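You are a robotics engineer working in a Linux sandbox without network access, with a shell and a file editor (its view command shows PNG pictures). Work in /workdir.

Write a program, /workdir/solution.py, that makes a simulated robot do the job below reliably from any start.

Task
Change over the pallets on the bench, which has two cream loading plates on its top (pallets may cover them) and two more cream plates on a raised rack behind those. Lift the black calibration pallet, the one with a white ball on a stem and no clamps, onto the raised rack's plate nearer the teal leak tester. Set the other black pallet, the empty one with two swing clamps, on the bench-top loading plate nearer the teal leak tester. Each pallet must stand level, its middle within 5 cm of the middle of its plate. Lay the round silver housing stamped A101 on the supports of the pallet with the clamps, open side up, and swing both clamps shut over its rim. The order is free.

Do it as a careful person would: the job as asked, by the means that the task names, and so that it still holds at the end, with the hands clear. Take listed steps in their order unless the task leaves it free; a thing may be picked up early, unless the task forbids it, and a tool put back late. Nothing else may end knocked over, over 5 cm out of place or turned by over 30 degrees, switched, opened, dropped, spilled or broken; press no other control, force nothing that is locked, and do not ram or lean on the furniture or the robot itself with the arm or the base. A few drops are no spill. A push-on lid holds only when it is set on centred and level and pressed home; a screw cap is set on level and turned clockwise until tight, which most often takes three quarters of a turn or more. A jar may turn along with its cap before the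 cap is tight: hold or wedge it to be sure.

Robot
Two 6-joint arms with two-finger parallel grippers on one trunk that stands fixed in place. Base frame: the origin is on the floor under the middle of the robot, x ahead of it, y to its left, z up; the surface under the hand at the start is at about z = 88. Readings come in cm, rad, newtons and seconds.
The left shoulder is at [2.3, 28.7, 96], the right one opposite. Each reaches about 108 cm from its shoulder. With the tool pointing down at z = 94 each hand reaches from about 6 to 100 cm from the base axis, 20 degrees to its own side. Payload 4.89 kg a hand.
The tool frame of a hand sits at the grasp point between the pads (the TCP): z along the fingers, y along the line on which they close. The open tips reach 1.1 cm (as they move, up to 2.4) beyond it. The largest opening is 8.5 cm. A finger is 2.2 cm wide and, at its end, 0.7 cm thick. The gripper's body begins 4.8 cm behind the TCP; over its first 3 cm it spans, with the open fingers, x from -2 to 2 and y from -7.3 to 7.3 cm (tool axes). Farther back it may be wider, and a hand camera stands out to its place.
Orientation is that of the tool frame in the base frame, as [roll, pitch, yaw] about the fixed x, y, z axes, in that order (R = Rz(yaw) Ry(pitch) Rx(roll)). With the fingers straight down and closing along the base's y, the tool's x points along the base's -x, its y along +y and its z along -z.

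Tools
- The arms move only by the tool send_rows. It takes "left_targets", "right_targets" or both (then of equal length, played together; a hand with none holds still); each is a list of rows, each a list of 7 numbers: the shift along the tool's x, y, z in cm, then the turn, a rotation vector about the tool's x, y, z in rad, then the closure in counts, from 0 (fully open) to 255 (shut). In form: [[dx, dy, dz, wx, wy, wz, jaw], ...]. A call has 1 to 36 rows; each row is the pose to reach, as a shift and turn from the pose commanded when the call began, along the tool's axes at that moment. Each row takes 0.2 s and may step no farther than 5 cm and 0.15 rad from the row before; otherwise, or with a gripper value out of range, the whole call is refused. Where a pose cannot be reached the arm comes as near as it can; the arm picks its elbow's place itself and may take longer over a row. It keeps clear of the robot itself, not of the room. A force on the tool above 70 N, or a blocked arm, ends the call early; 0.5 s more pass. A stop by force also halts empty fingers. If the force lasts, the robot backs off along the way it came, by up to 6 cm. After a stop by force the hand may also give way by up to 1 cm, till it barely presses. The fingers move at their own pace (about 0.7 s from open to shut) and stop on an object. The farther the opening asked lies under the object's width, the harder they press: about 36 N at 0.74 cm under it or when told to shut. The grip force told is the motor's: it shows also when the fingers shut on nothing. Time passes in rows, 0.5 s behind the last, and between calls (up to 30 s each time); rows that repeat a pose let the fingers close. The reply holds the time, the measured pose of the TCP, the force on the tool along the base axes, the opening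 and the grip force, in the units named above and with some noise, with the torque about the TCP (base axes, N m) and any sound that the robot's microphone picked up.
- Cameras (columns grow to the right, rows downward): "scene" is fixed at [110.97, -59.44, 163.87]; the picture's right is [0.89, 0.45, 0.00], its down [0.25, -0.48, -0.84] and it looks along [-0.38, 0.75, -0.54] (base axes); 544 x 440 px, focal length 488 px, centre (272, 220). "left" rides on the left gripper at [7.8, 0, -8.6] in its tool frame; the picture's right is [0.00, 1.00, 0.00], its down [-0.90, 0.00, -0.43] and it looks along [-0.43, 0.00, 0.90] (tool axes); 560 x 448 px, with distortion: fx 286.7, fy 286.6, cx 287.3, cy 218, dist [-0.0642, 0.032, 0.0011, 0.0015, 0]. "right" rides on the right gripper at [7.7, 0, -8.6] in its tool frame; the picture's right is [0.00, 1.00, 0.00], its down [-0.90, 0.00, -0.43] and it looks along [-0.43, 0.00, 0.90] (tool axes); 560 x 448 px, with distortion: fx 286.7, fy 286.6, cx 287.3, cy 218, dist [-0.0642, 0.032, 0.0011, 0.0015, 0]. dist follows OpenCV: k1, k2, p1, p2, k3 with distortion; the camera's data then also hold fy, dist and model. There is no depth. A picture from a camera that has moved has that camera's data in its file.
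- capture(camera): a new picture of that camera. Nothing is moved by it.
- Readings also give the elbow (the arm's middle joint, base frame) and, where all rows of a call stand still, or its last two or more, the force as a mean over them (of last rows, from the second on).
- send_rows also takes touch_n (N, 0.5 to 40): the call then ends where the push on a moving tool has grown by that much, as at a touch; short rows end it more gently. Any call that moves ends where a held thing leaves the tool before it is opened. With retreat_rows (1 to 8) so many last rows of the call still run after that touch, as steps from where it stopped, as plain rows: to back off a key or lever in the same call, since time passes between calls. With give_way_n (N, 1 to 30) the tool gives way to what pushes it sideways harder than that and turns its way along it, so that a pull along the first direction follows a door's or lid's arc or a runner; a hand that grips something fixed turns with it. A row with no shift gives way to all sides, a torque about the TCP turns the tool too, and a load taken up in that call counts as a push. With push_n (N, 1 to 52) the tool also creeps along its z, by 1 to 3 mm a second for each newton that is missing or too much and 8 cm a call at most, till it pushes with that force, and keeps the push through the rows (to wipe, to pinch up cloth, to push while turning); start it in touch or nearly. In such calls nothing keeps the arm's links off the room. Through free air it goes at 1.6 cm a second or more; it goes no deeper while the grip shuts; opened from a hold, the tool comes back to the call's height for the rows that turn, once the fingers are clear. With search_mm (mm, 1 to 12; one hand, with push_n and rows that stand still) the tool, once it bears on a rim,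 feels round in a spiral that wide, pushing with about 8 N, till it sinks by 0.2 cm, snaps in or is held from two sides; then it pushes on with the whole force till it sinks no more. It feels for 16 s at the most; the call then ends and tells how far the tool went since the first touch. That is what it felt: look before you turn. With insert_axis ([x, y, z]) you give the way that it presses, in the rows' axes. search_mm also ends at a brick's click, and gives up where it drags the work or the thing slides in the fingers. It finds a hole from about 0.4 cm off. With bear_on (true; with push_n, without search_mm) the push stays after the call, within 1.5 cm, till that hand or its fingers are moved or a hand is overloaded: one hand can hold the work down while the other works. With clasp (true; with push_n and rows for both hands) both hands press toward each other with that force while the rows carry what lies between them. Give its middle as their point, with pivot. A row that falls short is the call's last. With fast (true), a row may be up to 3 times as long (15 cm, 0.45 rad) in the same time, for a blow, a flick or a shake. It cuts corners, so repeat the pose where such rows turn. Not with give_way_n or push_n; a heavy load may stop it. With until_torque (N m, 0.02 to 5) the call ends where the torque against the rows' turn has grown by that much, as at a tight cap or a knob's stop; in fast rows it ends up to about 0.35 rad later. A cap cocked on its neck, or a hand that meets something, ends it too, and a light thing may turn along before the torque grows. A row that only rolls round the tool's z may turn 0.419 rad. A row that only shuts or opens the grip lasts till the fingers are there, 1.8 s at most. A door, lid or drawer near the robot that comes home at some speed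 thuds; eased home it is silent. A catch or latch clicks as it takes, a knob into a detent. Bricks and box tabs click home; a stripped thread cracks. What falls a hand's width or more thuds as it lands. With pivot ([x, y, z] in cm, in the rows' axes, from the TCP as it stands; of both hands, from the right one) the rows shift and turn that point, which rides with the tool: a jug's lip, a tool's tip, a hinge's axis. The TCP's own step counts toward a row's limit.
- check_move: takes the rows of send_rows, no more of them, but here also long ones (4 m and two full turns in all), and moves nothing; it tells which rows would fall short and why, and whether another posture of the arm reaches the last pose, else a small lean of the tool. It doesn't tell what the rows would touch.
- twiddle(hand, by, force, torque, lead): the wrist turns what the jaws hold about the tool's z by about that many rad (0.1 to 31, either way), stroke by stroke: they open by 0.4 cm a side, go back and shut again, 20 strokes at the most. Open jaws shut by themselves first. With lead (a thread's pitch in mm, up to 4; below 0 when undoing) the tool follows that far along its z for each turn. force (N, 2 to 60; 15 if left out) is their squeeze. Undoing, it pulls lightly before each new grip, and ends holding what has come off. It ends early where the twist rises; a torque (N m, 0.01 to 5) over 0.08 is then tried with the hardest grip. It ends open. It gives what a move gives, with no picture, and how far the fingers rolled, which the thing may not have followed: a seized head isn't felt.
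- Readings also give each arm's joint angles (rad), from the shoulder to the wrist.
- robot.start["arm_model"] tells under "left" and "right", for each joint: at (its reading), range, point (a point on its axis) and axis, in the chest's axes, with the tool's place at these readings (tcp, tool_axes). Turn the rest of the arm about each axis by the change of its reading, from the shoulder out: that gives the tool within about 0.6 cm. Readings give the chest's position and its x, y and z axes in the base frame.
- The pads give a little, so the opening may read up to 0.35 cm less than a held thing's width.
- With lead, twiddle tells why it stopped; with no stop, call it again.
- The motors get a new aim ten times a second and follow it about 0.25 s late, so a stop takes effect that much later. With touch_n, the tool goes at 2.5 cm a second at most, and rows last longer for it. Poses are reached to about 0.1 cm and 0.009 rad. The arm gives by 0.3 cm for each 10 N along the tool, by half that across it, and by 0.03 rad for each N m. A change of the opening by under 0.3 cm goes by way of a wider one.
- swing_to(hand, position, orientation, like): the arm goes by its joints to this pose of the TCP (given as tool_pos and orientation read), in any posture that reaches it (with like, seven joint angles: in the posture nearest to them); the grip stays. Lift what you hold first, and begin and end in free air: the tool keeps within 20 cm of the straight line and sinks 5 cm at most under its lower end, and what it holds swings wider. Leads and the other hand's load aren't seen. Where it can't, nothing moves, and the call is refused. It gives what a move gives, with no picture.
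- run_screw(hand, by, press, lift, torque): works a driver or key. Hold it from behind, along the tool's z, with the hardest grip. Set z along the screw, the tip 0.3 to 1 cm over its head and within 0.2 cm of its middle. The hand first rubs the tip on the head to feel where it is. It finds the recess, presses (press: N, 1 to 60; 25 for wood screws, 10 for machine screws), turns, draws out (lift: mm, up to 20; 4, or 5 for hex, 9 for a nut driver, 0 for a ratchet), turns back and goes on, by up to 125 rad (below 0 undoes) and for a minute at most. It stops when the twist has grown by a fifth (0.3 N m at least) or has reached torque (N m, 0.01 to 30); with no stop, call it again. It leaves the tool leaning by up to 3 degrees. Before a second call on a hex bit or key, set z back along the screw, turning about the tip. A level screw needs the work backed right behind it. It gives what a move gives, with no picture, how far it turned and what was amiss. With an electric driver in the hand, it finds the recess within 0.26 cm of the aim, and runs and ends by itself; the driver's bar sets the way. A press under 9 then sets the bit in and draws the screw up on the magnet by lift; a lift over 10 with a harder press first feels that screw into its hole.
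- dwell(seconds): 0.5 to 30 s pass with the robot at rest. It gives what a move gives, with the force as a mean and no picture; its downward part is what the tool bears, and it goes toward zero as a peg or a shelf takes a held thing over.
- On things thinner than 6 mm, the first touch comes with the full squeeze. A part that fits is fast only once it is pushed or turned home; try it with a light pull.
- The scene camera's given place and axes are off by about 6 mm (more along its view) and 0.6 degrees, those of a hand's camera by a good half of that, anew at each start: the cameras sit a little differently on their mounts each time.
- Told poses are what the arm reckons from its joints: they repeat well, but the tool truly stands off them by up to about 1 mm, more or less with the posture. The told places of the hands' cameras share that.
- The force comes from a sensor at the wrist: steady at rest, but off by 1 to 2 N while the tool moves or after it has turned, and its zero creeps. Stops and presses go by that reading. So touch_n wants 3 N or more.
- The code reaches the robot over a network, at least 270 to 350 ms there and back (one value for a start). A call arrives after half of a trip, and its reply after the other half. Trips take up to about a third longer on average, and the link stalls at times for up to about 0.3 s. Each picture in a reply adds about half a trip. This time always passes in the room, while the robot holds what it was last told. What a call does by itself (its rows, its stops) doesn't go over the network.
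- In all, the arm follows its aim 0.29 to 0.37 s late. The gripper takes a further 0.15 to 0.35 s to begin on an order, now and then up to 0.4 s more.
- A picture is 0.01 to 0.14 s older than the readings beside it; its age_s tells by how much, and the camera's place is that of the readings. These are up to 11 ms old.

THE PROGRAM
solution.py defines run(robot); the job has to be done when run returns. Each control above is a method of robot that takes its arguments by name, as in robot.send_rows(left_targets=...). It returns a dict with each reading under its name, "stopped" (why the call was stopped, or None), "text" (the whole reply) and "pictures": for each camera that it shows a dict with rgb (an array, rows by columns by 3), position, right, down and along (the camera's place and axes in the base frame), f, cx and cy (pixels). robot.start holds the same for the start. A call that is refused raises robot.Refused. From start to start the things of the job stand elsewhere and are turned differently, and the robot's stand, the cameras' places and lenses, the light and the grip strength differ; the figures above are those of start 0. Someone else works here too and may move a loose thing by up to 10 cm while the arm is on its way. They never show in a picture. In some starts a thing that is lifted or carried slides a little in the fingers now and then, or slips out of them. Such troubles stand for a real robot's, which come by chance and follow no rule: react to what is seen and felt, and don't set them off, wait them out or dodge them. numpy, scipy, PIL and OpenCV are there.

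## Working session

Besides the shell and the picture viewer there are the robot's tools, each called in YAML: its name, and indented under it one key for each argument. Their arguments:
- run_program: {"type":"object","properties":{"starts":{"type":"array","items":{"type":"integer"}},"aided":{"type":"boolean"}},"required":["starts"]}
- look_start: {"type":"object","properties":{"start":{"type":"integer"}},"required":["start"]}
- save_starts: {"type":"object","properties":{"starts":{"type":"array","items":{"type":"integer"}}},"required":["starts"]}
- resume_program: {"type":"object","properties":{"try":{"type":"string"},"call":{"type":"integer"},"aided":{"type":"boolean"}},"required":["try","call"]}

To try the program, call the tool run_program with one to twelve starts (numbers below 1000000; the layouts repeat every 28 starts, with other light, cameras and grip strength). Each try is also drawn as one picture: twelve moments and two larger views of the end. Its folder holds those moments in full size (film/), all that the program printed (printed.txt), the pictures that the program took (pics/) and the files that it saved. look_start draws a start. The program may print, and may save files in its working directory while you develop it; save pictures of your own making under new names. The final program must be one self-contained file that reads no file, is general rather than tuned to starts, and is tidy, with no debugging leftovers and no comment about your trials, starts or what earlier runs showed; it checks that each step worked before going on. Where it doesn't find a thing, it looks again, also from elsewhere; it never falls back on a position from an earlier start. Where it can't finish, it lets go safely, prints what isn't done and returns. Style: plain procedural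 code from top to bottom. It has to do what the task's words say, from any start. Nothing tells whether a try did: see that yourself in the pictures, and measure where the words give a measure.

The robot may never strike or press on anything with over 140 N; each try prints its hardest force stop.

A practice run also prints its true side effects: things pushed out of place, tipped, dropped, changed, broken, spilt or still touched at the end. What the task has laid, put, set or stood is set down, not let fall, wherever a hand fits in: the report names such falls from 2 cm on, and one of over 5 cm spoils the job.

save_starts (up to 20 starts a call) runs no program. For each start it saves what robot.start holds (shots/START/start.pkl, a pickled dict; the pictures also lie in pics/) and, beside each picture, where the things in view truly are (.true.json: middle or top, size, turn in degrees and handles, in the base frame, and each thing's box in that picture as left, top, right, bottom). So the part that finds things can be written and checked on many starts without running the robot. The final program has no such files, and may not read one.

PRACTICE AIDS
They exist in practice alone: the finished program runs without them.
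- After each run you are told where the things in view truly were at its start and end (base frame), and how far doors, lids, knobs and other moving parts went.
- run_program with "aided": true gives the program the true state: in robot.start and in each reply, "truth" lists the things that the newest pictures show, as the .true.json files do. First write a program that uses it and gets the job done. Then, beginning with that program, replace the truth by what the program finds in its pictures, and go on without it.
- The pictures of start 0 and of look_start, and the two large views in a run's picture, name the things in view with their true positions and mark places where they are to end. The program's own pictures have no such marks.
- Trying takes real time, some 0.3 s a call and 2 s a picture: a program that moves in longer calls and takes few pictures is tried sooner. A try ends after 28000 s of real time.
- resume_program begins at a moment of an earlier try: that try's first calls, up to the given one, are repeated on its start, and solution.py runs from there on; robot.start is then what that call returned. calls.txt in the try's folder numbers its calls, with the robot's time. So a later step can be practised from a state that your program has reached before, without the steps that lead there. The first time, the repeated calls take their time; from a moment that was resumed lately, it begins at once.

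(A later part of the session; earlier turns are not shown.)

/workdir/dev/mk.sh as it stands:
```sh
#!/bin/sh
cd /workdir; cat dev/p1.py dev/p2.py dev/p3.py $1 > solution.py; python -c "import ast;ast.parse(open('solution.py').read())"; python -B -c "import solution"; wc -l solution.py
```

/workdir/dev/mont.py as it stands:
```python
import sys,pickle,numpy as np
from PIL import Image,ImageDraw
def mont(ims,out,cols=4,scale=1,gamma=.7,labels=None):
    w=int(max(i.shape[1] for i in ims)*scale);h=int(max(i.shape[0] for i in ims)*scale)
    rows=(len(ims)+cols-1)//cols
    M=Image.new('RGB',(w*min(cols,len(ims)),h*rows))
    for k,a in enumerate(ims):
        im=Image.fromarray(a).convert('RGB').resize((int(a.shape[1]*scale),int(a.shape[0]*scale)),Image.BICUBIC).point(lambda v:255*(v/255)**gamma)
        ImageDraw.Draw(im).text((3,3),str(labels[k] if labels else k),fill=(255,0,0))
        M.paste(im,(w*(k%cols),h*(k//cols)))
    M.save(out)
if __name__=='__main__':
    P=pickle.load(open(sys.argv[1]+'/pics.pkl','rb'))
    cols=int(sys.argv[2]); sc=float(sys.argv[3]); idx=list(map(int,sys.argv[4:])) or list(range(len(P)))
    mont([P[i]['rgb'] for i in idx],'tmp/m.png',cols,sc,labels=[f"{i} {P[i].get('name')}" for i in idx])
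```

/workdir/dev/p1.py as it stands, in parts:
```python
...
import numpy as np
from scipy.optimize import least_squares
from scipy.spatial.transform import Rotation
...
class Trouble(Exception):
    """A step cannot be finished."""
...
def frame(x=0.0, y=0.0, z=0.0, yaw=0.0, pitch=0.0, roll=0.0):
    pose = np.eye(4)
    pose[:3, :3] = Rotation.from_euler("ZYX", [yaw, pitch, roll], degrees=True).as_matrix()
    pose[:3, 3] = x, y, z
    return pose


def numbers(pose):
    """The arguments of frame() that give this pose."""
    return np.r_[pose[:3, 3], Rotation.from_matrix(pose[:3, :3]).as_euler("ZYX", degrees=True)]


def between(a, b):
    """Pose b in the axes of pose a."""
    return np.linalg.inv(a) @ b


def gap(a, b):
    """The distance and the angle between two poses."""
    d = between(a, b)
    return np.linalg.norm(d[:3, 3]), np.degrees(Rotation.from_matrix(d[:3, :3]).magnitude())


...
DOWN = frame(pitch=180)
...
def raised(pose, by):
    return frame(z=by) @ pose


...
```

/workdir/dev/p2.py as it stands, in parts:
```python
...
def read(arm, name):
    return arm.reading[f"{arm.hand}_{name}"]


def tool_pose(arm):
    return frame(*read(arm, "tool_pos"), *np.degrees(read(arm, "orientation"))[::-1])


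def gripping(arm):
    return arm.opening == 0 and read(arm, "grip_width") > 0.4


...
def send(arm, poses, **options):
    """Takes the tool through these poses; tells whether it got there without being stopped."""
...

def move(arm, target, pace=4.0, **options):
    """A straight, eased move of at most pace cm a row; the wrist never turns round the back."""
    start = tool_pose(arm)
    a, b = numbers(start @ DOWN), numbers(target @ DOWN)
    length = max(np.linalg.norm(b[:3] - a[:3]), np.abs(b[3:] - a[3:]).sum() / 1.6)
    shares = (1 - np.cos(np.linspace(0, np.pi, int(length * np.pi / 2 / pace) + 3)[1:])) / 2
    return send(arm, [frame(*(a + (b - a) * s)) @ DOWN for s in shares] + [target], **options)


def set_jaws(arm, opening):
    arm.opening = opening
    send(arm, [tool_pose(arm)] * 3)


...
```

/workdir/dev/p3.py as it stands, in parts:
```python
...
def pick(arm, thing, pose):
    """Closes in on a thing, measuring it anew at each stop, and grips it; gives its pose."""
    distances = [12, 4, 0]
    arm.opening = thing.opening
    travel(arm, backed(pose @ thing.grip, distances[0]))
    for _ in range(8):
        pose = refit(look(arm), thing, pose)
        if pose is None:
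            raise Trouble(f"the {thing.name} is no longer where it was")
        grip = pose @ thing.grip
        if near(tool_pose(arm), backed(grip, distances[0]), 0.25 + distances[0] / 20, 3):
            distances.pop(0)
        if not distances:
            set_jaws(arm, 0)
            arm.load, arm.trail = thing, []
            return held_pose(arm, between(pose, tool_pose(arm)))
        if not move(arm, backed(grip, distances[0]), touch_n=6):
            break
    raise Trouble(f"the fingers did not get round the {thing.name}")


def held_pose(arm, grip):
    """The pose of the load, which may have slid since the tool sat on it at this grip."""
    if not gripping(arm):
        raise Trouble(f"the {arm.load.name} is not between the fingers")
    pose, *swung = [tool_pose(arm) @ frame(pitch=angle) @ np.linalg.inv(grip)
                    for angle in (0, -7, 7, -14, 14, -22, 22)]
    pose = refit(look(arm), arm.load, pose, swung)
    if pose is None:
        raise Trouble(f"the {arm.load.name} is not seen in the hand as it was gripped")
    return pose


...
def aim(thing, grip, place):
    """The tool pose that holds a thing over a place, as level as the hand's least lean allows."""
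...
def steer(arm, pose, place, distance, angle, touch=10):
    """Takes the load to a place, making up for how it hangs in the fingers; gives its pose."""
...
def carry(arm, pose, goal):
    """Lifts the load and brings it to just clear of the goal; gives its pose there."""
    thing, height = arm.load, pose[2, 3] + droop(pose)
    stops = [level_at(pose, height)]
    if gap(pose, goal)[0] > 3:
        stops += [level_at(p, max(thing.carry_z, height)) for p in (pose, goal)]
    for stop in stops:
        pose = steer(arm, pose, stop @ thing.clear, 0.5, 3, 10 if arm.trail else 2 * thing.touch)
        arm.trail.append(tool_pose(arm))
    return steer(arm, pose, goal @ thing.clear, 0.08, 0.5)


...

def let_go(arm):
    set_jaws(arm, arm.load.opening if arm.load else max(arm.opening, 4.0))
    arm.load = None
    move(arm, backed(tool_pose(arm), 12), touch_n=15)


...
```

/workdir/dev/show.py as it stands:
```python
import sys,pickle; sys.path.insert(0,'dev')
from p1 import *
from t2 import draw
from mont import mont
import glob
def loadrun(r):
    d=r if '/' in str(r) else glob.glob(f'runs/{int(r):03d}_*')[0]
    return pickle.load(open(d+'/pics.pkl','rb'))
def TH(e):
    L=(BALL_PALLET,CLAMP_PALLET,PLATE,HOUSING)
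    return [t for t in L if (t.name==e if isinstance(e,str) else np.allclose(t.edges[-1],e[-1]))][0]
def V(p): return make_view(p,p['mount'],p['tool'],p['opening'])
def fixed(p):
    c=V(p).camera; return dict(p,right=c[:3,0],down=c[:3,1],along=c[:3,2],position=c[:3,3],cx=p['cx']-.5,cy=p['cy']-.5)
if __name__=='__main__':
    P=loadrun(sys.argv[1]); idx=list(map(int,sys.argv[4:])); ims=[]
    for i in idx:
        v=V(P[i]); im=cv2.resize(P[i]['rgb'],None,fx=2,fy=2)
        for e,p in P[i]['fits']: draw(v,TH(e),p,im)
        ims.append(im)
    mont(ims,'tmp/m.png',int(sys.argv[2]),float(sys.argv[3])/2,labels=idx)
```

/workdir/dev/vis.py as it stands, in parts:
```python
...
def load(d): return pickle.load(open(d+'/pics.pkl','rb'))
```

```bash
cd /workdir && python - <<'E'
s=open('dev/p2.py').read()
old=s[s.index("def move("):s.index("def set_jaws(")]
new='''def path(stops, shares):
    """Tool poses at these shares of a way through the stops, on which the wrist stays ahead."""
    values = [numbers(stop @ DOWN) for stop in stops]
    lengths = np.cumsum([0] + [gap(a, b)[0] + 1e-3 for a, b in zip(stops, stops[1:])])
    return [frame(*v) @ DOWN for v in interp1d(lengths / lengths[-1], values, axis=0)(shares)]


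def move(arm, target, pace=4.0, **options):
    """A straight, eased move of at most pace cm a row."""
    start = tool_pose(arm)
    change = numbers(target @ DOWN) - numbers(start @ DOWN)
    length = max(np.linalg.norm(change[:3]), np.abs(change[3:]).sum() / 1.6)
    shares = (1 - np.cos(np.linspace(0, np.pi, int(length * np.pi / 2 / pace) + 3)[1:])) / 2
    return send(arm, path([start, target], shares) + [target], **options)


'''
s=s.replace(old,new); open('dev/p2.py','w').write(s)
s=open('dev/p1.py').read()
s=s.replace("from scipy.optimize","from scipy.interpolate import interp1d\nfrom scipy.optimize"); open('dev/p1.py','w').write(s)
s=open('dev/p3.py').read()
old=s[s.index("    for stop in stops:\n        pose = steer"):s.index("def let_go(")]
new='''    for stop, touch in zip(stops, (2 * thing.touch, 10, 10)):
        pose = steer(arm, pose, stop @ thing.clear, 0.5, 3, touch)
        arm.trail.append(tool_pose(arm))
    return steer(arm, pose, goal @ thing.clear, 0.08, 0.5, 10)


def settle(arm, stops):
    """Goes slowly through the stops and on downwards; tells whether the load came to be borne."""
    stops = [tool_pose(arm), *stops, raised(stops[-1], -2.2)]
    send(arm, path(stops, np.linspace(0, 1, 37)[1:]), touch_n=arm.load.touch)
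    return bool(arm.reading["stopped"])


def lower(arm, pose, goal):
    """Sets the load on the goal; one that hangs tilted is rolled flat on its low edge."""
    grip = between(pose, tool_pose(arm))
    landing = aim(arm.load, grip, goal)
    flat = frame(*(goal @ grip - landing)[:3, 3]) @ landing
    if not settle(arm, [landing, flat]):
        raise Trouble(f"nothing bears the {arm.load.name} at its goal")


def put_back(arm):
    """Takes the load back the way it came and sets it down there."""
    for stop in arm.trail[:0:-1]:
        move(arm, stop, 1.5, touch_n=2 * arm.load.touch)
    settle(arm, arm.trail[:1])


'''
s=s.replace(old,new)
s=s.replace("arm.load, arm.trail = thing, []","arm.load, arm.trail = thing, [tool_pose(arm)]")
s=s.replace('''at this grip."""
    if not gripping(arm):''','''at this grip."""
    if arm.reading["stopped"]:
        arm.reading = arm.robot.dwell(seconds=1.5)
    if not gripping(arm):''')
open('dev/p3.py','w').write(s)
E
dev/mk.sh dev/harness.py; grep -n "housi" runs/012_start5/log.txt | head -20 | cut -c1-170
```

```text
796 solution.py
73:   pic32 scan housi [ 36.33 -33.33  88.02   6.9    0.01   0.08] s0.95 err [ 0.03 -0.03  0.02] true [36.3, -33.3, 89.7] -65.0 0
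75:   pic33 fit housi [ 36.27 -33.34  88.01   6.98   0.01  -0.06] s0.94 err [-0.03 -0.04  0.01] true [36.3, -33.3, 89.7] -65.0 0
78:   pic34 fit housi [ 36.27 -33.35  87.99   6.98   0.08   0.07] s0.92 err [-0.02 -0.05 -0.01] true [36.3, -33.3, 89.7] -65.0 0
80:   pic35 fit housi [ 36.26 -33.34  87.95   6.97   0.15   0.21] s0.85 err [-0.03 -0.05 -0.05] true [36.3, -33.3, 89.7] -65.0 0
82:   pic36 fit housi [ 36.3  -33.33  87.88   7.13   0.25   0.56] s0.77 err [ 0.01 -0.05 -0.12] true [36.3, -33.3, 89.7] -65.0 0
84:   pic37 fit housi [ 36.29 -33.5   87.91   7.16   0.63   0.38] s0.87 err [ 0.01 -0.01 -0.09] true [36.3, -33.5, 89.7] -65.0 0
86:   pic38 fit housi [ 36.24 -33.36  89.8    7.06   0.7    0.93] s0.87 err [-0.04  0.01 -0.1 ] true [36.3, -33.4, 91.6] -65.0 0
88:   pic39 fit housi [ 36.25 -33.53 105.17   6.85  -0.25   0.31] s0.87 err [-0.06 -0.04 -0.13] true [36.3, -33.5, 107.0] -65.0 1
90:   pic40 fit housi [ 65.45  22.31 105.12  60.25   0.35   0.1 ] s0.81 err [-0.04  0.02 -0.08] true [65.5, 22.3, 106.9] -12.0 1
92:   pic41 fit housi [65.54 22.47 97.94 60.32 -0.03  0.37] s0.84 err [ 0.04 -0.03 -0.16] true [65.5, 22.5, 99.8] -12.0 1
96:   pic42 fit housi [65.5  22.44 96.66 60.27  0.16  0.03] s0.92 err [ 0.01 -0.06 -0.04] true [65.5, 22.5, 98.4] -12.0 0
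115:Done: both pallets are in place and the housing is clamped.
```

run_program:
  starts: [15,7,8,9]
  aided: true

```text
start 15: the program ran to its end; ended at 362 s after 122 calls; force stops 0; side effects: none; picture: runs/014_start15/film.png
truly, at the start (base frame, cm): calibration pallet middle [67.9, 22.5, 95.3], turned -90.0 degrees; left buffer slot top [102.8, 22.5, 101.0], turned -90.0 degrees; fixture pallet middle [67.8, -2.5, 94.7], turned -90.0 degrees; left loading station top [70.5, 22.5, 89.2], turned -90.0 degrees; cast housing middle [41.4, -33.2, 89.7], turned 40.0 degrees; seat of pallet twenty-two top [70.5, -2.5, 96.7], turned -90.0 degrees; left swing clamp of pallet twenty-two middle [79.7, 5.2, 101.6], turned to 95.0 degrees (shut 0.0, open 95.0); right swing clamp of pallet twenty-two middle [61.3, -10.2, 101.6], turned to 95.0 degrees (shut 0.0, open 95.0); probe plunger middle [78.0, -35.0, 104.2], slid to -0.0 (shut 0.0, open 6.0); probe carriage middle [84.1, -34.8, 114.7], slid to 0.0 (shut 0.0, open 9.0)
truly, at the end (base frame, cm): calibration pallet middle [100.2, 22.5, 107.1], turned -90.0 degrees; left buffer slot top [102.8, 22.5, 101.0], turned -90.0 degrees; fixture pallet middle [67.9, 22.5, 94.7], turned -90.0 degrees; cast housing middle [70.6, 22.5, 98.4], turned 96.0 degrees; seat of pallet twenty-two top [70.5, 22.5, 96.7], turned -90.0 degrees; left swing clamp of pallet twenty-two middle [79.1, 30.2, 101.6], turned to 0.0 degrees (shut 0.0, open 95.0); right swing clamp of pallet twenty-two middle [61.9, 14.8, 101.6], turned to -0.0 degrees (shut 0.0, open 95.0); lid latch middle [65.0, 43.8, 101.2], turned to 0.0 degrees (shut 0.0, open 95.0); tester reset button middle [57.2, 48.0, 94.4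], slid to -0.0 (shut 0.0, open 0.3); leak tester lid middle [75.9, 57.0, 98.9], turned to -0.0 degrees (shut 0.0, open 100.0); leak test button middle [57.2, 53.0, 94.4], slid to -0.0 (shut 0.0, open 0.3)
truly, parts that move: left swing clamp of pallet twenty-two turns from 0 (shut) to 95 (open) degrees: 95 at the start, -0 to 95 on the way, 0 at the end; right swing clamp of pallet twenty-two turns from 0 (shut) to 95 (open) degrees: 95 at the start, -0 to 95 on the way, -0 at the end; probe plunger slides from 0 (shut) to 60 (open) mm: -0 at the start, -0 to -0 on the way, -0 at the end; probe carriage slides from 0 (shut) to 90 (open) mm: 0 at the start, 0 to 0 on the way, 0 at the end; lid latch turns from 0 (shut) to 95 (open) degrees: 0 at the start, 0 to 0 on the way, 0 at the end; leak tester lid turns from 0 (shut) to 100 (open) degrees: -0 at the start, -0 to -0 on the way, -0 at the end; tester reset button slides from 0 (shut) to 3 (open) mm: -0 at the start, -0 to -0 on the way, -0 at the end; leak test button slides from 0 (shut) to 3 (open) mm: -0 at the start, -0 to -0 on the way, -0 at the end
Done: both pallets are in place and the housing is clamped.

start 7: the program ran to its end; ended at 448 s after 164 calls; force stops 0; side effects: none; picture: runs/014_start7/film.png
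truly, at the start (base frame, cm): calibration pallet middle [62.8, 27.5, 95.3], turned -90.0 degrees; left buffer slot top [97.8, 27.5, 101.0], turned -90.0 degrees; fixture pallet middle [62.8, 2.5, 94.7], turned -90.0 degrees; left loading station top [65.5, 27.5, 89.2], turned -90.0 degrees; cast housing middle [32.2, -2.1, 89.7], turned -77.0 degrees; seat of pallet twenty-two top [65.5, 2.5, 96.7], turned -90.0 degrees; left swing clamp of pallet twenty-two middle [74.7, 10.2, 101.6], turned to 95.0 degrees (shut 0.0, open 95.0); right swing clamp of pallet twenty-two middle [56.3, -5.2, 101.6], turned to 95.0 degrees (shut 0.0, open 95.0); lid latch middle [60.0, 48.8, 101.2], turned to 0.0 degrees (shut 0.0, open 95.0)
truly, at the end (base frame, cm): calibration pallet middle [95.2, 27.5, 107.1], turned -90.0 degrees; left buffer slot top [97.8, 27.5, 101.0], turned -90.0 degrees; fixture pallet middle [62.9, 27.5, 94.7], turned -90.0 degrees; cast housing middle [65.5, 27.5, 98.4], turned -48.0 degrees; seat of pallet twenty-two top [65.5, 27.5, 96.7], turned -90.0 degrees; left swing clamp of pallet twenty-two middle [74.1, 35.2, 101.6], turned to 0.0 degrees (shut 0.0, open 95.0); right swing clamp of pallet twenty-two middle [56.9, 19.8, 101.6], turned to -0.0 degrees (shut 0.0, open 95.0); leak tester lid middle [70.9, 62.0, 98.9], turned to -0.0 degrees (shut 0.0, open 100.0)
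truly, parts that move: left swing clamp of pallet twenty-two turns from 0 (shut) to 95 (open) degrees: 95 at the start, -0 to 95 on the way, 0 at the end; right swing clamp of pallet twenty-two turns from 0 (shut) to 95 (open) degrees: 95 at the start, -0 to 95 on the way, -0 at the end; lid latch turns from 0 (shut) to 95 (open) degrees: 0 at the start, 0 to 0 on the way, 0 at the end; leak tester lid turns from 0 (shut) to 100 (open) degrees: -0 at the start, -0 to -0 on the way, -0 at the end; tester reset button slides from 0 (shut) to 3 (open) mm: -0 at the start, -0 to -0 on the way, -0 at the end; leak test button slides from 0 (shut) to 3 (open) mm: -0 at the start, -0 to -0 on the way, -0 at the end; probe carriage slides from 0 (shut) to 90 (open) mm: 0 at the start, 0 to 0 on the way, 0 at the end; probe plunger slides from 0 (shut) to 60 (open) mm: -0 at the start, -0 to -0 on the way, -0 at the end
Trying again: the housing is no longer where it was.
   t265.1 [ 44.96  12.52 108.17  20.6   -0.11  -9.89] F[-0.4, -0.4, 0.5] T[0.1, -0.02, 0.01] w0.0 g30.0 stopped in row 20 (left hand): the held thing left the tool; the commanded  heard: thud
Trying again: the housing is not between the fingers.
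Trying again: the housing is not between the fingers.
Done: both pallets are in place and the housing is clamped.

start 8: the program ran to its end; ended at 339 s after 119 calls; force stops 0; side effects: none; picture: runs/014_start8/film.png
truly, at the start (base frame, cm): calibration pallet middle [62.9, 22.5, 95.3], turned -90.0 degrees; left buffer slot top [97.8, 22.5, 101.0], turned -90.0 degrees; fixture pallet middle [62.8, -2.5, 94.7], turned -90.0 degrees; left loading station top [65.5, 22.5, 89.2], turned -90.0 degrees; cast housing middle [32.4, -8.0, 89.7], turned 176.0 degrees; seat of pallet twenty-two top [65.5, -2.5, 96.7], turned -90.0 degrees; left swing clamp of pallet twenty-two middle [74.7, 5.2, 101.6], turned to 95.0 degrees (shut 0.0, open 95.0); right swing clamp of pallet twenty-two middle [56.3, -10.2, 101.6], turned to 95.0 degrees (shut 0.0, open 95.0); lid latch middle [60.0, 43.8, 101.2], turned to 0.0 degrees (shut 0.0, open 95.0); tester reset button middle [52.2, 48.0, 94.4], slid to -0.0 (shut 0.0, open 0.3)
truly, at the end (base frame, cm): calibration pallet middle [95.2, 22.5, 107.1], turned -90.0 degrees; left buffer slot top [97.8, 22.5, 101.0], turned -90.0 degrees; fixture pallet middle [62.9, 22.5, 94.7], turned -90.0 degrees; cast housing middle [65.6, 22.5, 98.4], turned -120.0 degrees; seat of pallet twenty-two top [65.5, 22.5, 96.7], turned -90.0 degrees; left swing clamp of pallet twenty-two middle [74.1, 30.2, 101.6], turned to 0.0 degrees (shut 0.0, open 95.0); right swing clamp of pallet twenty-two middle [56.9, 14.8, 101.6], turned to -0.0 degrees (shut 0.0, open 95.0); lid latch middle [60.0, 43.8, 101.2], turned to 0.0 degrees (shut 0.0, open 95.0); leak tester lid middle [70.9, 57.0, 98.9], turned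 to -0.0 degrees (shut 0.0, open 100.0)
truly, parts that move: left swing clamp of pallet twenty-two turns from 0 (shut) to 95 (open) degrees: 95 at the start, -0 to 95 on the way, 0 at the end; right swing clamp of pallet twenty-two turns from 0 (shut) to 95 (open) degrees: 95 at the start, -0 to 95 on the way, -0 at the end; lid latch turns from 0 (shut) to 95 (open) degrees: 0 at the start, 0 to 0 on the way, 0 at the end; tester reset button slides from 0 (shut) to 3 (open) mm: -0 at the start, -0 to -0 on the way, -0 at the end; leak tester lid turns from 0 (shut) to 100 (open) degrees: -0 at the start, -0 to -0 on the way, -0 at the end; probe carriage slides from 0 (shut) to 90 (open) mm: 0 at the start, 0 to 0 on the way, 0 at the end; probe plunger slides from 0 (shut) to 60 (open) mm: -0 at the start, -0 to -0 on the way, -0 at the end; leak test button slides from 0 (shut) to 3 (open) mm: -0 at the start, -0 to -0 on the way, -0 at the end
Done: both pallets are in place and the housing is clamped.

start 9: the program ran to its end; ended at 330 s after 115 calls; force stops 0; side effects: none; picture: runs/014_start9/film.png
truly, at the start (base frame, cm): calibration pallet middle [62.9, 27.5, 95.3], turned -90.0 degrees; left buffer slot top [97.8, 27.5, 101.0], turned -90.0 degrees; fixture pallet middle [62.9, 2.5, 94.7], turned -90.0 degrees; left loading station top [65.5, 27.5, 89.2], turned -90.0 degrees; cast housing middle [30.9, -2.6, 89.7], turned 78.0 degrees; seat of pallet twenty-two top [65.5, 2.5, 96.7], turned -90.0 degrees; left swing clamp of pallet twenty-two middle [74.7, 10.2, 101.6], turned to 95.0 degrees (shut 0.0, open 95.0); right swing clamp of pallet twenty-two middle [56.3, -5.2, 101.6], turned to 95.0 degrees (shut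 0.0, open 95.0)
truly, at the end (base frame, cm): calibration pallet middle [95.1, 27.5, 107.1], turned -90.0 degrees; left buffer slot top [97.8, 27.5, 101.0], turned -90.0 degrees; fixture pallet middle [62.9, 27.5, 94.7], turned -90.0 degrees; cast housing middle [65.6, 27.4, 98.4], turned 132.0 degrees; seat of pallet twenty-two top [65.5, 27.5, 96.7], turned -90.0 degrees; left swing clamp of pallet twenty-two middle [74.2, 35.2, 101.6], turned to 0.0 degrees (shut 0.0, open 95.0); right swing clamp of pallet twenty-two middle [56.9, 19.8, 101.6], turned to -0.0 degrees (shut 0.0, open 95.0); lid latch middle [60.0, 48.8, 101.2], turned to 0.0 degrees (shut 0.0, open 95.0); leak tester lid middle [70.9, 62.0, 98.9], turned to -0.0 degrees (shut 0.0, open 100.0)
truly, parts that move: left swing clamp of pallet twenty-two turns from 0 (shut) to 95 (open) degrees: 95 at the start, -0 to 95 on the way, 0 at the end; right swing clamp of pallet twenty-two turns from 0 (shut) to 95 (open) degrees: 95 at the start, -0 to 95 on the way, -0 at the end; lid latch turns from 0 (shut) to 95 (open) degrees: 0 at the start, 0 to 0 on the way, 0 at the end; leak tester lid turns from 0 (shut) to 100 (open) degrees: -0 at the start, -0 to -0 on the way, -0 at the end; probe carriage slides from 0 (shut) to 90 (open) mm: 0 at the start, 0 to 0 on the way, 0 at the end; probe plunger slides from 0 (shut) to 60 (open) mm: -0 at the start, -0 to -0 on the way, -0 at the end; tester reset button slides from 0 (shut) to 3 (open) mm: -0 at the start, -0 to -0 on the way, -0 at the end; leak test button slides from 0 (shut) to 3 (open) mm: -0 at the start, -0 to -0 on the way, -0 at the end
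Done: both pallets are in place and the housing is clamped.
```

```bash
cd /workdir && grep -A17 -m1 "w7.9" runs/014_start15/log.txt | cut -c1-150; echo; sed -n '/scan housi/,/clamp 9/p' runs/014_start7/log.txt | cut -c1-150 | sed 's/ T\[[^]]*\]//; s/err \[[^]]*\]//' | head -90
```

```text
   t153.8 [ 70.51  -2.51  95.81 -89.82  -0.11  -0.02] F[-0.7, 0.5, 0.0] T[-0.07, -0.71, 0.06] w7.92 g20.2 
   pic27 fit clamp [70.52 -2.5  89.34  0.28 -0.31  0.13] s0.88 err [ 0.06 -0.02  0.1 ] true [67.8, -2.5, 94.7] -90.0 0
   t158.4 [ 69.15  -2.54  97.91 -89.76  -0.11  10.69] F[-0.3, 0.6, -22.3] T[0.04, 0.23, -0.06] w7.92 g19.9 
   pic28 fit clamp [70.28 -2.53 91.37  0.22 -9.9   0.1 ] s0.86 err [-0.05 -0.06  0.11] true [66.8, -2.5, 96.2] -90.0 10
   t161.5 [ 69.1   -2.46  98.77 -89.82  -0.23  12.3 ] F[0.3, 0.0, -24.8] T[-0.03, -0.17, 0.0] w7.92 g19.8 
   pic29 fit clamp [ 70.62  -2.43  92.18   0.25 -12.89   0.23] s0.84 err [ 0.04 -0.07  0.12] true [66.8, -2.4, 96.8] -90.0 13
   t165.7 [ 68.91  -2.51 100.5  -89.76  -0.4   10.29] F[-0.2, 0.4, -24.3] T[-0.04, -0.26, -0.01] w7.92 g20.1 
   pic30 fit clamp [ 70.18  -2.52  93.84   0.31 -10.98  -0.08] s0.86 err [-0.05 -0.03  0.11] true [66.6, -2.5, 98.6] -90.0 11
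   t168.9 [ 68.96  -2.56  99.77 -89.76  -0.4   10.29] F[-0.2, -0.1, -24.3] T[-0.01, -0.24, 0.02] w7.92 g20.1 
   pic31 fit clamp [ 70.25  -2.58  93.12   0.3  -11.02  -0.06] s0.87 err [0.02 0.01 0.18] true [66.6, -2.6, 97.8] -90.0 11
   t182.3 [ 69.03  22.55  99.75 -89.76  -0.4   10.29] F[-0.1, -0.2, -25.1] T[0.06, -0.27, 0.01] w7.92 g19.8 
   pic32 fit clamp [ 70.34  22.54  93.08   0.28 -11.05  -0.07] s0.84 err [ 0.01 -0.07  0.14] true [66.7, 22.6, 97.8] -90.0 11
   t185.7 [ 68.96  22.44  98.74 -89.76  -0.4   10.29] F[0.2, 0.3, -23.8] T[-0.07, -0.16, -0.01] w7.92 g19.8 
   pic33 fit clamp [ 70.24  22.42  92.09   0.28 -11.03  -0.1 ] s0.82 err [-0.09  0.01  0.16] true [66.7, 22.4, 96.8] -90.0 11
   t193.2 [ 70.5   22.5   96.31 -89.7   -0.17  -1.12] F[-2.3, -1.0, -17.8] T[0.11, -0.36, -0.03] w7.92 g19.7 stopped in row 26 (left hand): the force 
   t197.0 [ 70.52  22.54  96.34 -89.59  -0.23  -1.12] F[0.0, -0.4, -0.4] T[0.07, -0.01, -0.01] w8.52 g0.0 
   t203.0 [ 70.66  22.56 108.21 -89.59  -0.23  -1.12] F[-0.4, 0.2, -0.3] T[-0.01, -0.07, 0.0] w8.52 g0.1 
   pic34 fit clamp [70.56 22.54 89.33  0.27 -0.17 -0.03] s0.98 err [0.01 0.03 0.09] true [67.9, 22.5, 94.7] -90.0 0

   pic32 scan housi [32.2  -2.2  88.06 -4.36 -0.42 -0.27] s0.97  true [32.2, -2.1, 89.7] -77.0 0
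   t195.2 [ 32.15  -2.17 115.01 -59.39  -0.23   0.09] F[-0.2, -0.3, 0.3] w8.52 g0.0 
   pic33 fit housi [32.21 -2.13 88.03 -4.38  0.06  0.06] s0.99  true [32.2, -2.1, 89.7] -77.0 0
   t200.2 [ 33.08   9.18 109.03  -4.56   0.23  -9.43] F[-1.6, -0.8, 0.7] w4.0 g0.0 
   t202.1 [ 33.15   9.25 102.91  -4.22  -0.    -9.6 ] F[-1.0, -0.4, 0.8] w4.0 g0.0 
   pic34 fit housi [32.25 -2.1  88.07 -4.43  0.19 -0.04] s0.94  true [32.2, -2.1, 89.7] -77.0 0
   t206.9 [33.    7.91 94.99 -4.73  0.4  -9.2 ] F[-0.1, 0.3, 0.0] w4.0 g0.2 
   pic35 fit housing NONE
Trying again: the housing is no longer where it was.
   t209.9 [33.01  7.91 95.   -4.73  0.4  -9.2 ] F[-0.2, 0.0, -0.4] w4.0 g0.0 
   t215.8 [ 33.17   9.85 106.79  -4.73   0.4   -9.2 ] F[-0.1, 0.3, -0.4] w4.0 g0.0 
   pic36 fit housing NONE
   t218.7 [ 33.15   9.86 108.99  -4.73   0.4   -9.2 ] F[0.4, 0.2, -0.2] w8.52 g0.3 
   t223.3 [ 32.25  -2.11 118.06 -58.99  -0.17   0.21] F[0.6, 0.8, -0.8] w8.52 g0.1 
   pic37 scan housi [36.91 -9.36 88.06 -3.67  0.05  0.04] s1.00  true [36.9, -9.4, 89.7] -76.0 0
   t226.4 [ 36.95  -9.35 115.12 -58.93  -0.11  -0.32] F[0.6, 0.7, -0.6] w8.52 g0.1 
   pic38 fit housi [36.89 -9.39 88.04 -3.7   0.13  0.11] s0.99  true [36.9, -9.4, 89.7] -76.0 0
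   t231.4 [ 37.7    1.95 109.    -3.82  -0.    -9.2 ] F[-0.2, -0.1, 0.3] w4.04 g0.1 
   t233.3 [ 37.63   1.86 102.89  -3.93   0.    -9.2 ] F[-0.1, 0.0, 0.2] w4.04 g0.1 
   pic39 fit housi [36.93 -9.38 88.05 -3.72  0.15 -0.09] s0.94  true [36.9, -9.4, 89.7] -76.0 0
   t238.2 [37.55  0.68 94.95 -3.41  0.23 -9.83] F[-0.2, -0.2, -0.3] w4.04 g0.0 
   pic40 fit housi [36.92 -9.33 88.   -3.75  0.14 -0.02] s0.89  true [36.9, -9.4, 89.7] -76.0 0
   t242.1 [37.54  0.07 91.   -3.93  0.23 -9.77] F[0.1, 0.0, 0.8] w4.04 g0.1 
   pic41 fit housi [36.93 -9.32 87.99 -3.44  0.35  0.54] s0.90  true [36.9, -9.4, 89.7] -76.0 0
   t245.4 [37.53  0.09 91.   -3.99  0.17 -9.2 ] F[-0.7, 1.2, 0.8] w1.0 g40.8 
   pic42 fit housi [36.93 -9.35 88.01 -3.36  0.76  0.34] s0.93  true [36.9, -9.4, 89.7] -76.0 0
   t247.7 [37.55  0.09 92.55 -3.93 -0.52 -9.6 ] F[-0.1, -0.2, -6.2] w1.0 g40.8 
   pic43 fit housi [37.02 -9.42 89.55 -3.34 -0.18 -0.03] s0.93  true [37.0, -9.4, 91.3] -76.0 1
   t256.1 [ 37.48   0.28 108.15  -3.93  -0.52  -9.6 ] F[0.2, 0.3, -5.4] w1.0 g40.8 
   pic44 fit housi [ 36.95  -9.19 105.17  -3.43  -0.23   0.23] s0.90  true [36.9, -9.2, 106.9] -76.0 1
   t265.1 [ 44.96  12.52 108.17  20.6   -0.11  -9.89] F[-0.4, -0.4, 0.5] w0.0 g30.0 stopped in row 20 (left hand): the held thing 
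Trying again: the housing is not between the fingers.
   t269.6 [ 44.97  12.52 108.17  20.6   -0.11  -9.89] F[-0.3, -0.2, 0.6] w4.0 g0.1 
   t275.6 [ 44.22  14.42 120.01  20.6   -0.11  -9.89] F[0.3, 0.2, -0.2] w4.0 g0.0 
   pic45 fit housing NONE
   t282.9 [ 36.83  -9.42 118.01 -59.11  -0.23  -0.09] F[1.5, 0.4, -0.5] w8.52 g0.1 
   pic46 scan housi [ 46.43   1.46  88.85 -21.33  -4.19   1.65] s0.99  true [46.3, 1.5, 90.5] -58.0 5
   t286.4 [ 46.48   1.52 115.92 -45.3   -0.     0.32] F[1.4, 0.5, -0.7] w8.52 g0.1 
   pic47 fit housi [ 46.54   1.43  88.81 -21.36  -4.45   1.77] s0.99  true [46.3, 1.5, 90.5] -58.0 5
   t290.3 [ 49.29  12.05 109.   -21.18  -4.07  -7.71] F[0.7, 0.0, 0.0] w4.04 g0.0 
   t292.0 [ 49.5   12.02 103.89 -21.18  -4.47  -8.  ] F[1.3, 0.3, -0.1] w4.04 g0.1 
   pic48 fit housi [ 46.52   1.45  88.83 -21.39  -4.3    1.7 ] s0.94  true [46.3, 1.5, 90.5] -58.0 5
   t296.8 [ 49.55  10.81  96.08 -21.81  -4.7   -7.48] F[-0.2, 0.0, 0.1] w4.04 g0.2 
   pic49 fit housi [ 46.52   1.45  88.85 -21.35  -4.34   1.69] s0.81  true [46.3, 1.5, 90.5] -58.0 5
   t300.7 [ 49.67  10.18  92.14 -21.18  -3.9   -7.71] F[0.1, 0.1, 0.2] w4.04 g0.1 
   pic50 fit housi [ 46.53   1.49  88.77 -21.35  -3.92   2.24] s0.87  true [46.3, 1.5, 90.5] -58.0 5
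   t304.1 [ 49.67  10.18  92.12 -21.41  -4.01  -7.31] F[0.6, -0.3, -0.2] w1.0 g40.7 
   pic51 fit housi [ 46.56   1.35  88.78 -20.79  -4.13   2.19] s0.87  true [46.4, 1.3, 90.5] -57.0 5
   t308.1 [ 49.94  10.29  94.18 -20.89   0.11  -9.89] F[0.3, -0.5, -5.4] w1.0 g40.8 
   pic52 fit housi [ 46.64   1.37  91.18 -20.3    0.11  -0.12] s0.93  true [46.6, 1.4, 92.9] -57.0 1
   t313.0 [ 50.    10.27 101.73 -21.52   0.11 -10.  ] F[-0.7, 0.7, 0.5] w0.0 g27.9 stopped in row 9 (left hand): the held thing l
Trying again: the housing is not between the fingers.
   t317.4 [ 50.    10.27 101.74 -21.52   0.11 -10.  ] F[0.2, 0.6, 0.3] w4.0 g0.0 
   t323.4 [ 50.77  12.18 113.54 -21.52   0.11 -10.  ] F[-0.3, -0.4, 0.2] w4.0 g0.1 
   pic53 fit housi [ 46.24   0.7   88.82 -20.4   -4.22   1.57] s0.97  true [46.0, 0.7, 90.5] -57.0 5
   t329.2 [ 36.18   7.71 109.05  51.71  -2.58 -13.1 ] F[-1.2, 0.2, 0.5] w4.0 g0.0 
   t331.1 [ 36.16   7.86 102.86  51.71  -3.09 -13.1 ] F[-1.3, -0.5, 0.9] w4.0 g0.1 
   pic54 fit housi [46.21  0.69 88.8  51.8  -2.7  -3.75] s0.94  true [46.0, 0.7, 90.5] -57.0 5
   t336.0 [ 37.8    6.99  95.02  51.71  -2.58 -12.98] F[-0.2, 0.3, 0.3] w4.0 g0.1 
   pic55 fit housi [46.19  0.75 88.81 51.76 -2.65 -3.74] s0.86  true [46.0, 0.7, 90.5] -57.0 5
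   t340.0 [ 38.63   6.53  91.27  52.17  -2.52 -13.38] F[0.1, 0.2, 0.3] w4.0 g0.0 
   pic56 fit housi [46.13  0.73 88.76 52.04 -2.38 -3.1 ] s0.90  true [46.0, 0.7, 90.5] -57.0 5
   t342.6 [ 38.6    6.54  91.24  52.12  -2.58 -12.87] F[-1.7, 0.4, -0.4] w1.0 g40.3 
   pic57 fit housi [46.36  0.71 88.77 52.39 -2.34 -3.36] s0.94  true [46.2, 0.7, 90.5] -56.0 5
   t345.5 [38.78  6.54 94.02 51.89 -0.4  -9.95] F[-0.2, 0.1, -5.7] w1.0 g40.8 
   pic58 fit housi [46.36  0.7  91.03 52.34 -0.22 -0.39] s0.94  true [46.3, 0.7, 92.8] -56.0 1
   t353.2 [ 38.77   6.62 108.26  51.94  -0.11  -9.72] F[0.2, 0.0, -5.7] w1.0 g40.9 
   pic59 fit housi [ 46.31   0.78 105.2   52.26   0.04  -0.02] s0.90  true [46.3, 0.8, 106.9] -56.0 1
   t368.3 [ 57.3   32.13 108.33  59.79  -0.4   -9.6 ] F[-0.5, -0.5, -5.2] w1.04 g40.9 
   pic60 fit housi [ 65.72  27.32 103.96  59.82   0.06   0.83] s0.86  true [65.7, 27.3, 105.7] -48.0 1
   t371.6 [ 57.02  32.27 109.41  60.42  -0.29 -10.29] F[-0.1, 0.6, -5.8] w1.04 g40.5 
   pic61 fit housi [ 65.52  27.55 105.17  60.44   0.16   0.22] s0.86  true [65.5, 27.5, 106.9] -48.0 0
   t377.3 [ 57.06  32.14 102.31  60.42  -0.52 -10.58] F[0.3, 0.1, -4.9] w1.04 g40.4 
   pic62 fit housi [65.6  27.38 98.11 60.43  0.18 -0.2 ] s0.86  true [65.6, 27.4, 99.9] -48.0 1
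   t383.4 [ 56.97  32.33 100.93  60.48  -0.29 -10.69] F[0.0, -0.3, -4.9] w1.04 g40.7 stopped in row 18 (left hand): the force on 
   t385.3 [ 57.03  32.24 100.96  60.37  -0.4  -10.58] F[-0.1, 0.1, -0.1] w4.0 g0.1 
   t391.2 [ 55.06  33.22 112.72  60.37  -0.4  -10.58] F[0.0, 0.0, -0.3] w4.0 g0.0 
   pic63 fit housi [65.55 27.53 96.73 60.6   0.23 -0.16] s0.93  true [65.5, 27.5, 98.4] -48.0 0
   t398.7 [ 65.48  27.43 116.7  -39.8   -0.11   0.32] F[0.9, 0.8, -1.6] w8.52 g0.2 
   pic64 clamp 96 [95.0, 95.0]
```

```bash
cd /workdir && python - <<'E'
import sys; sys.path.insert(0,'dev')
from show import *
P=loadrun('runs/014_start15')
s=pickle.load(open('shots/15/start.pkl','rb'))
ims=[cv2.resize(s['pictures']['scene']['rgb'],(560,448)),s['pictures']['right']['rgb']]
for i in (35,len(P)-1):
    v=V(P[i]); im=P[i]['rgb'].copy(); ims.append(im)
mont(ims,'tmp/m.png',2,1.3,labels=['scene','right',35,'last'])
E
```

```text
(no output)
```

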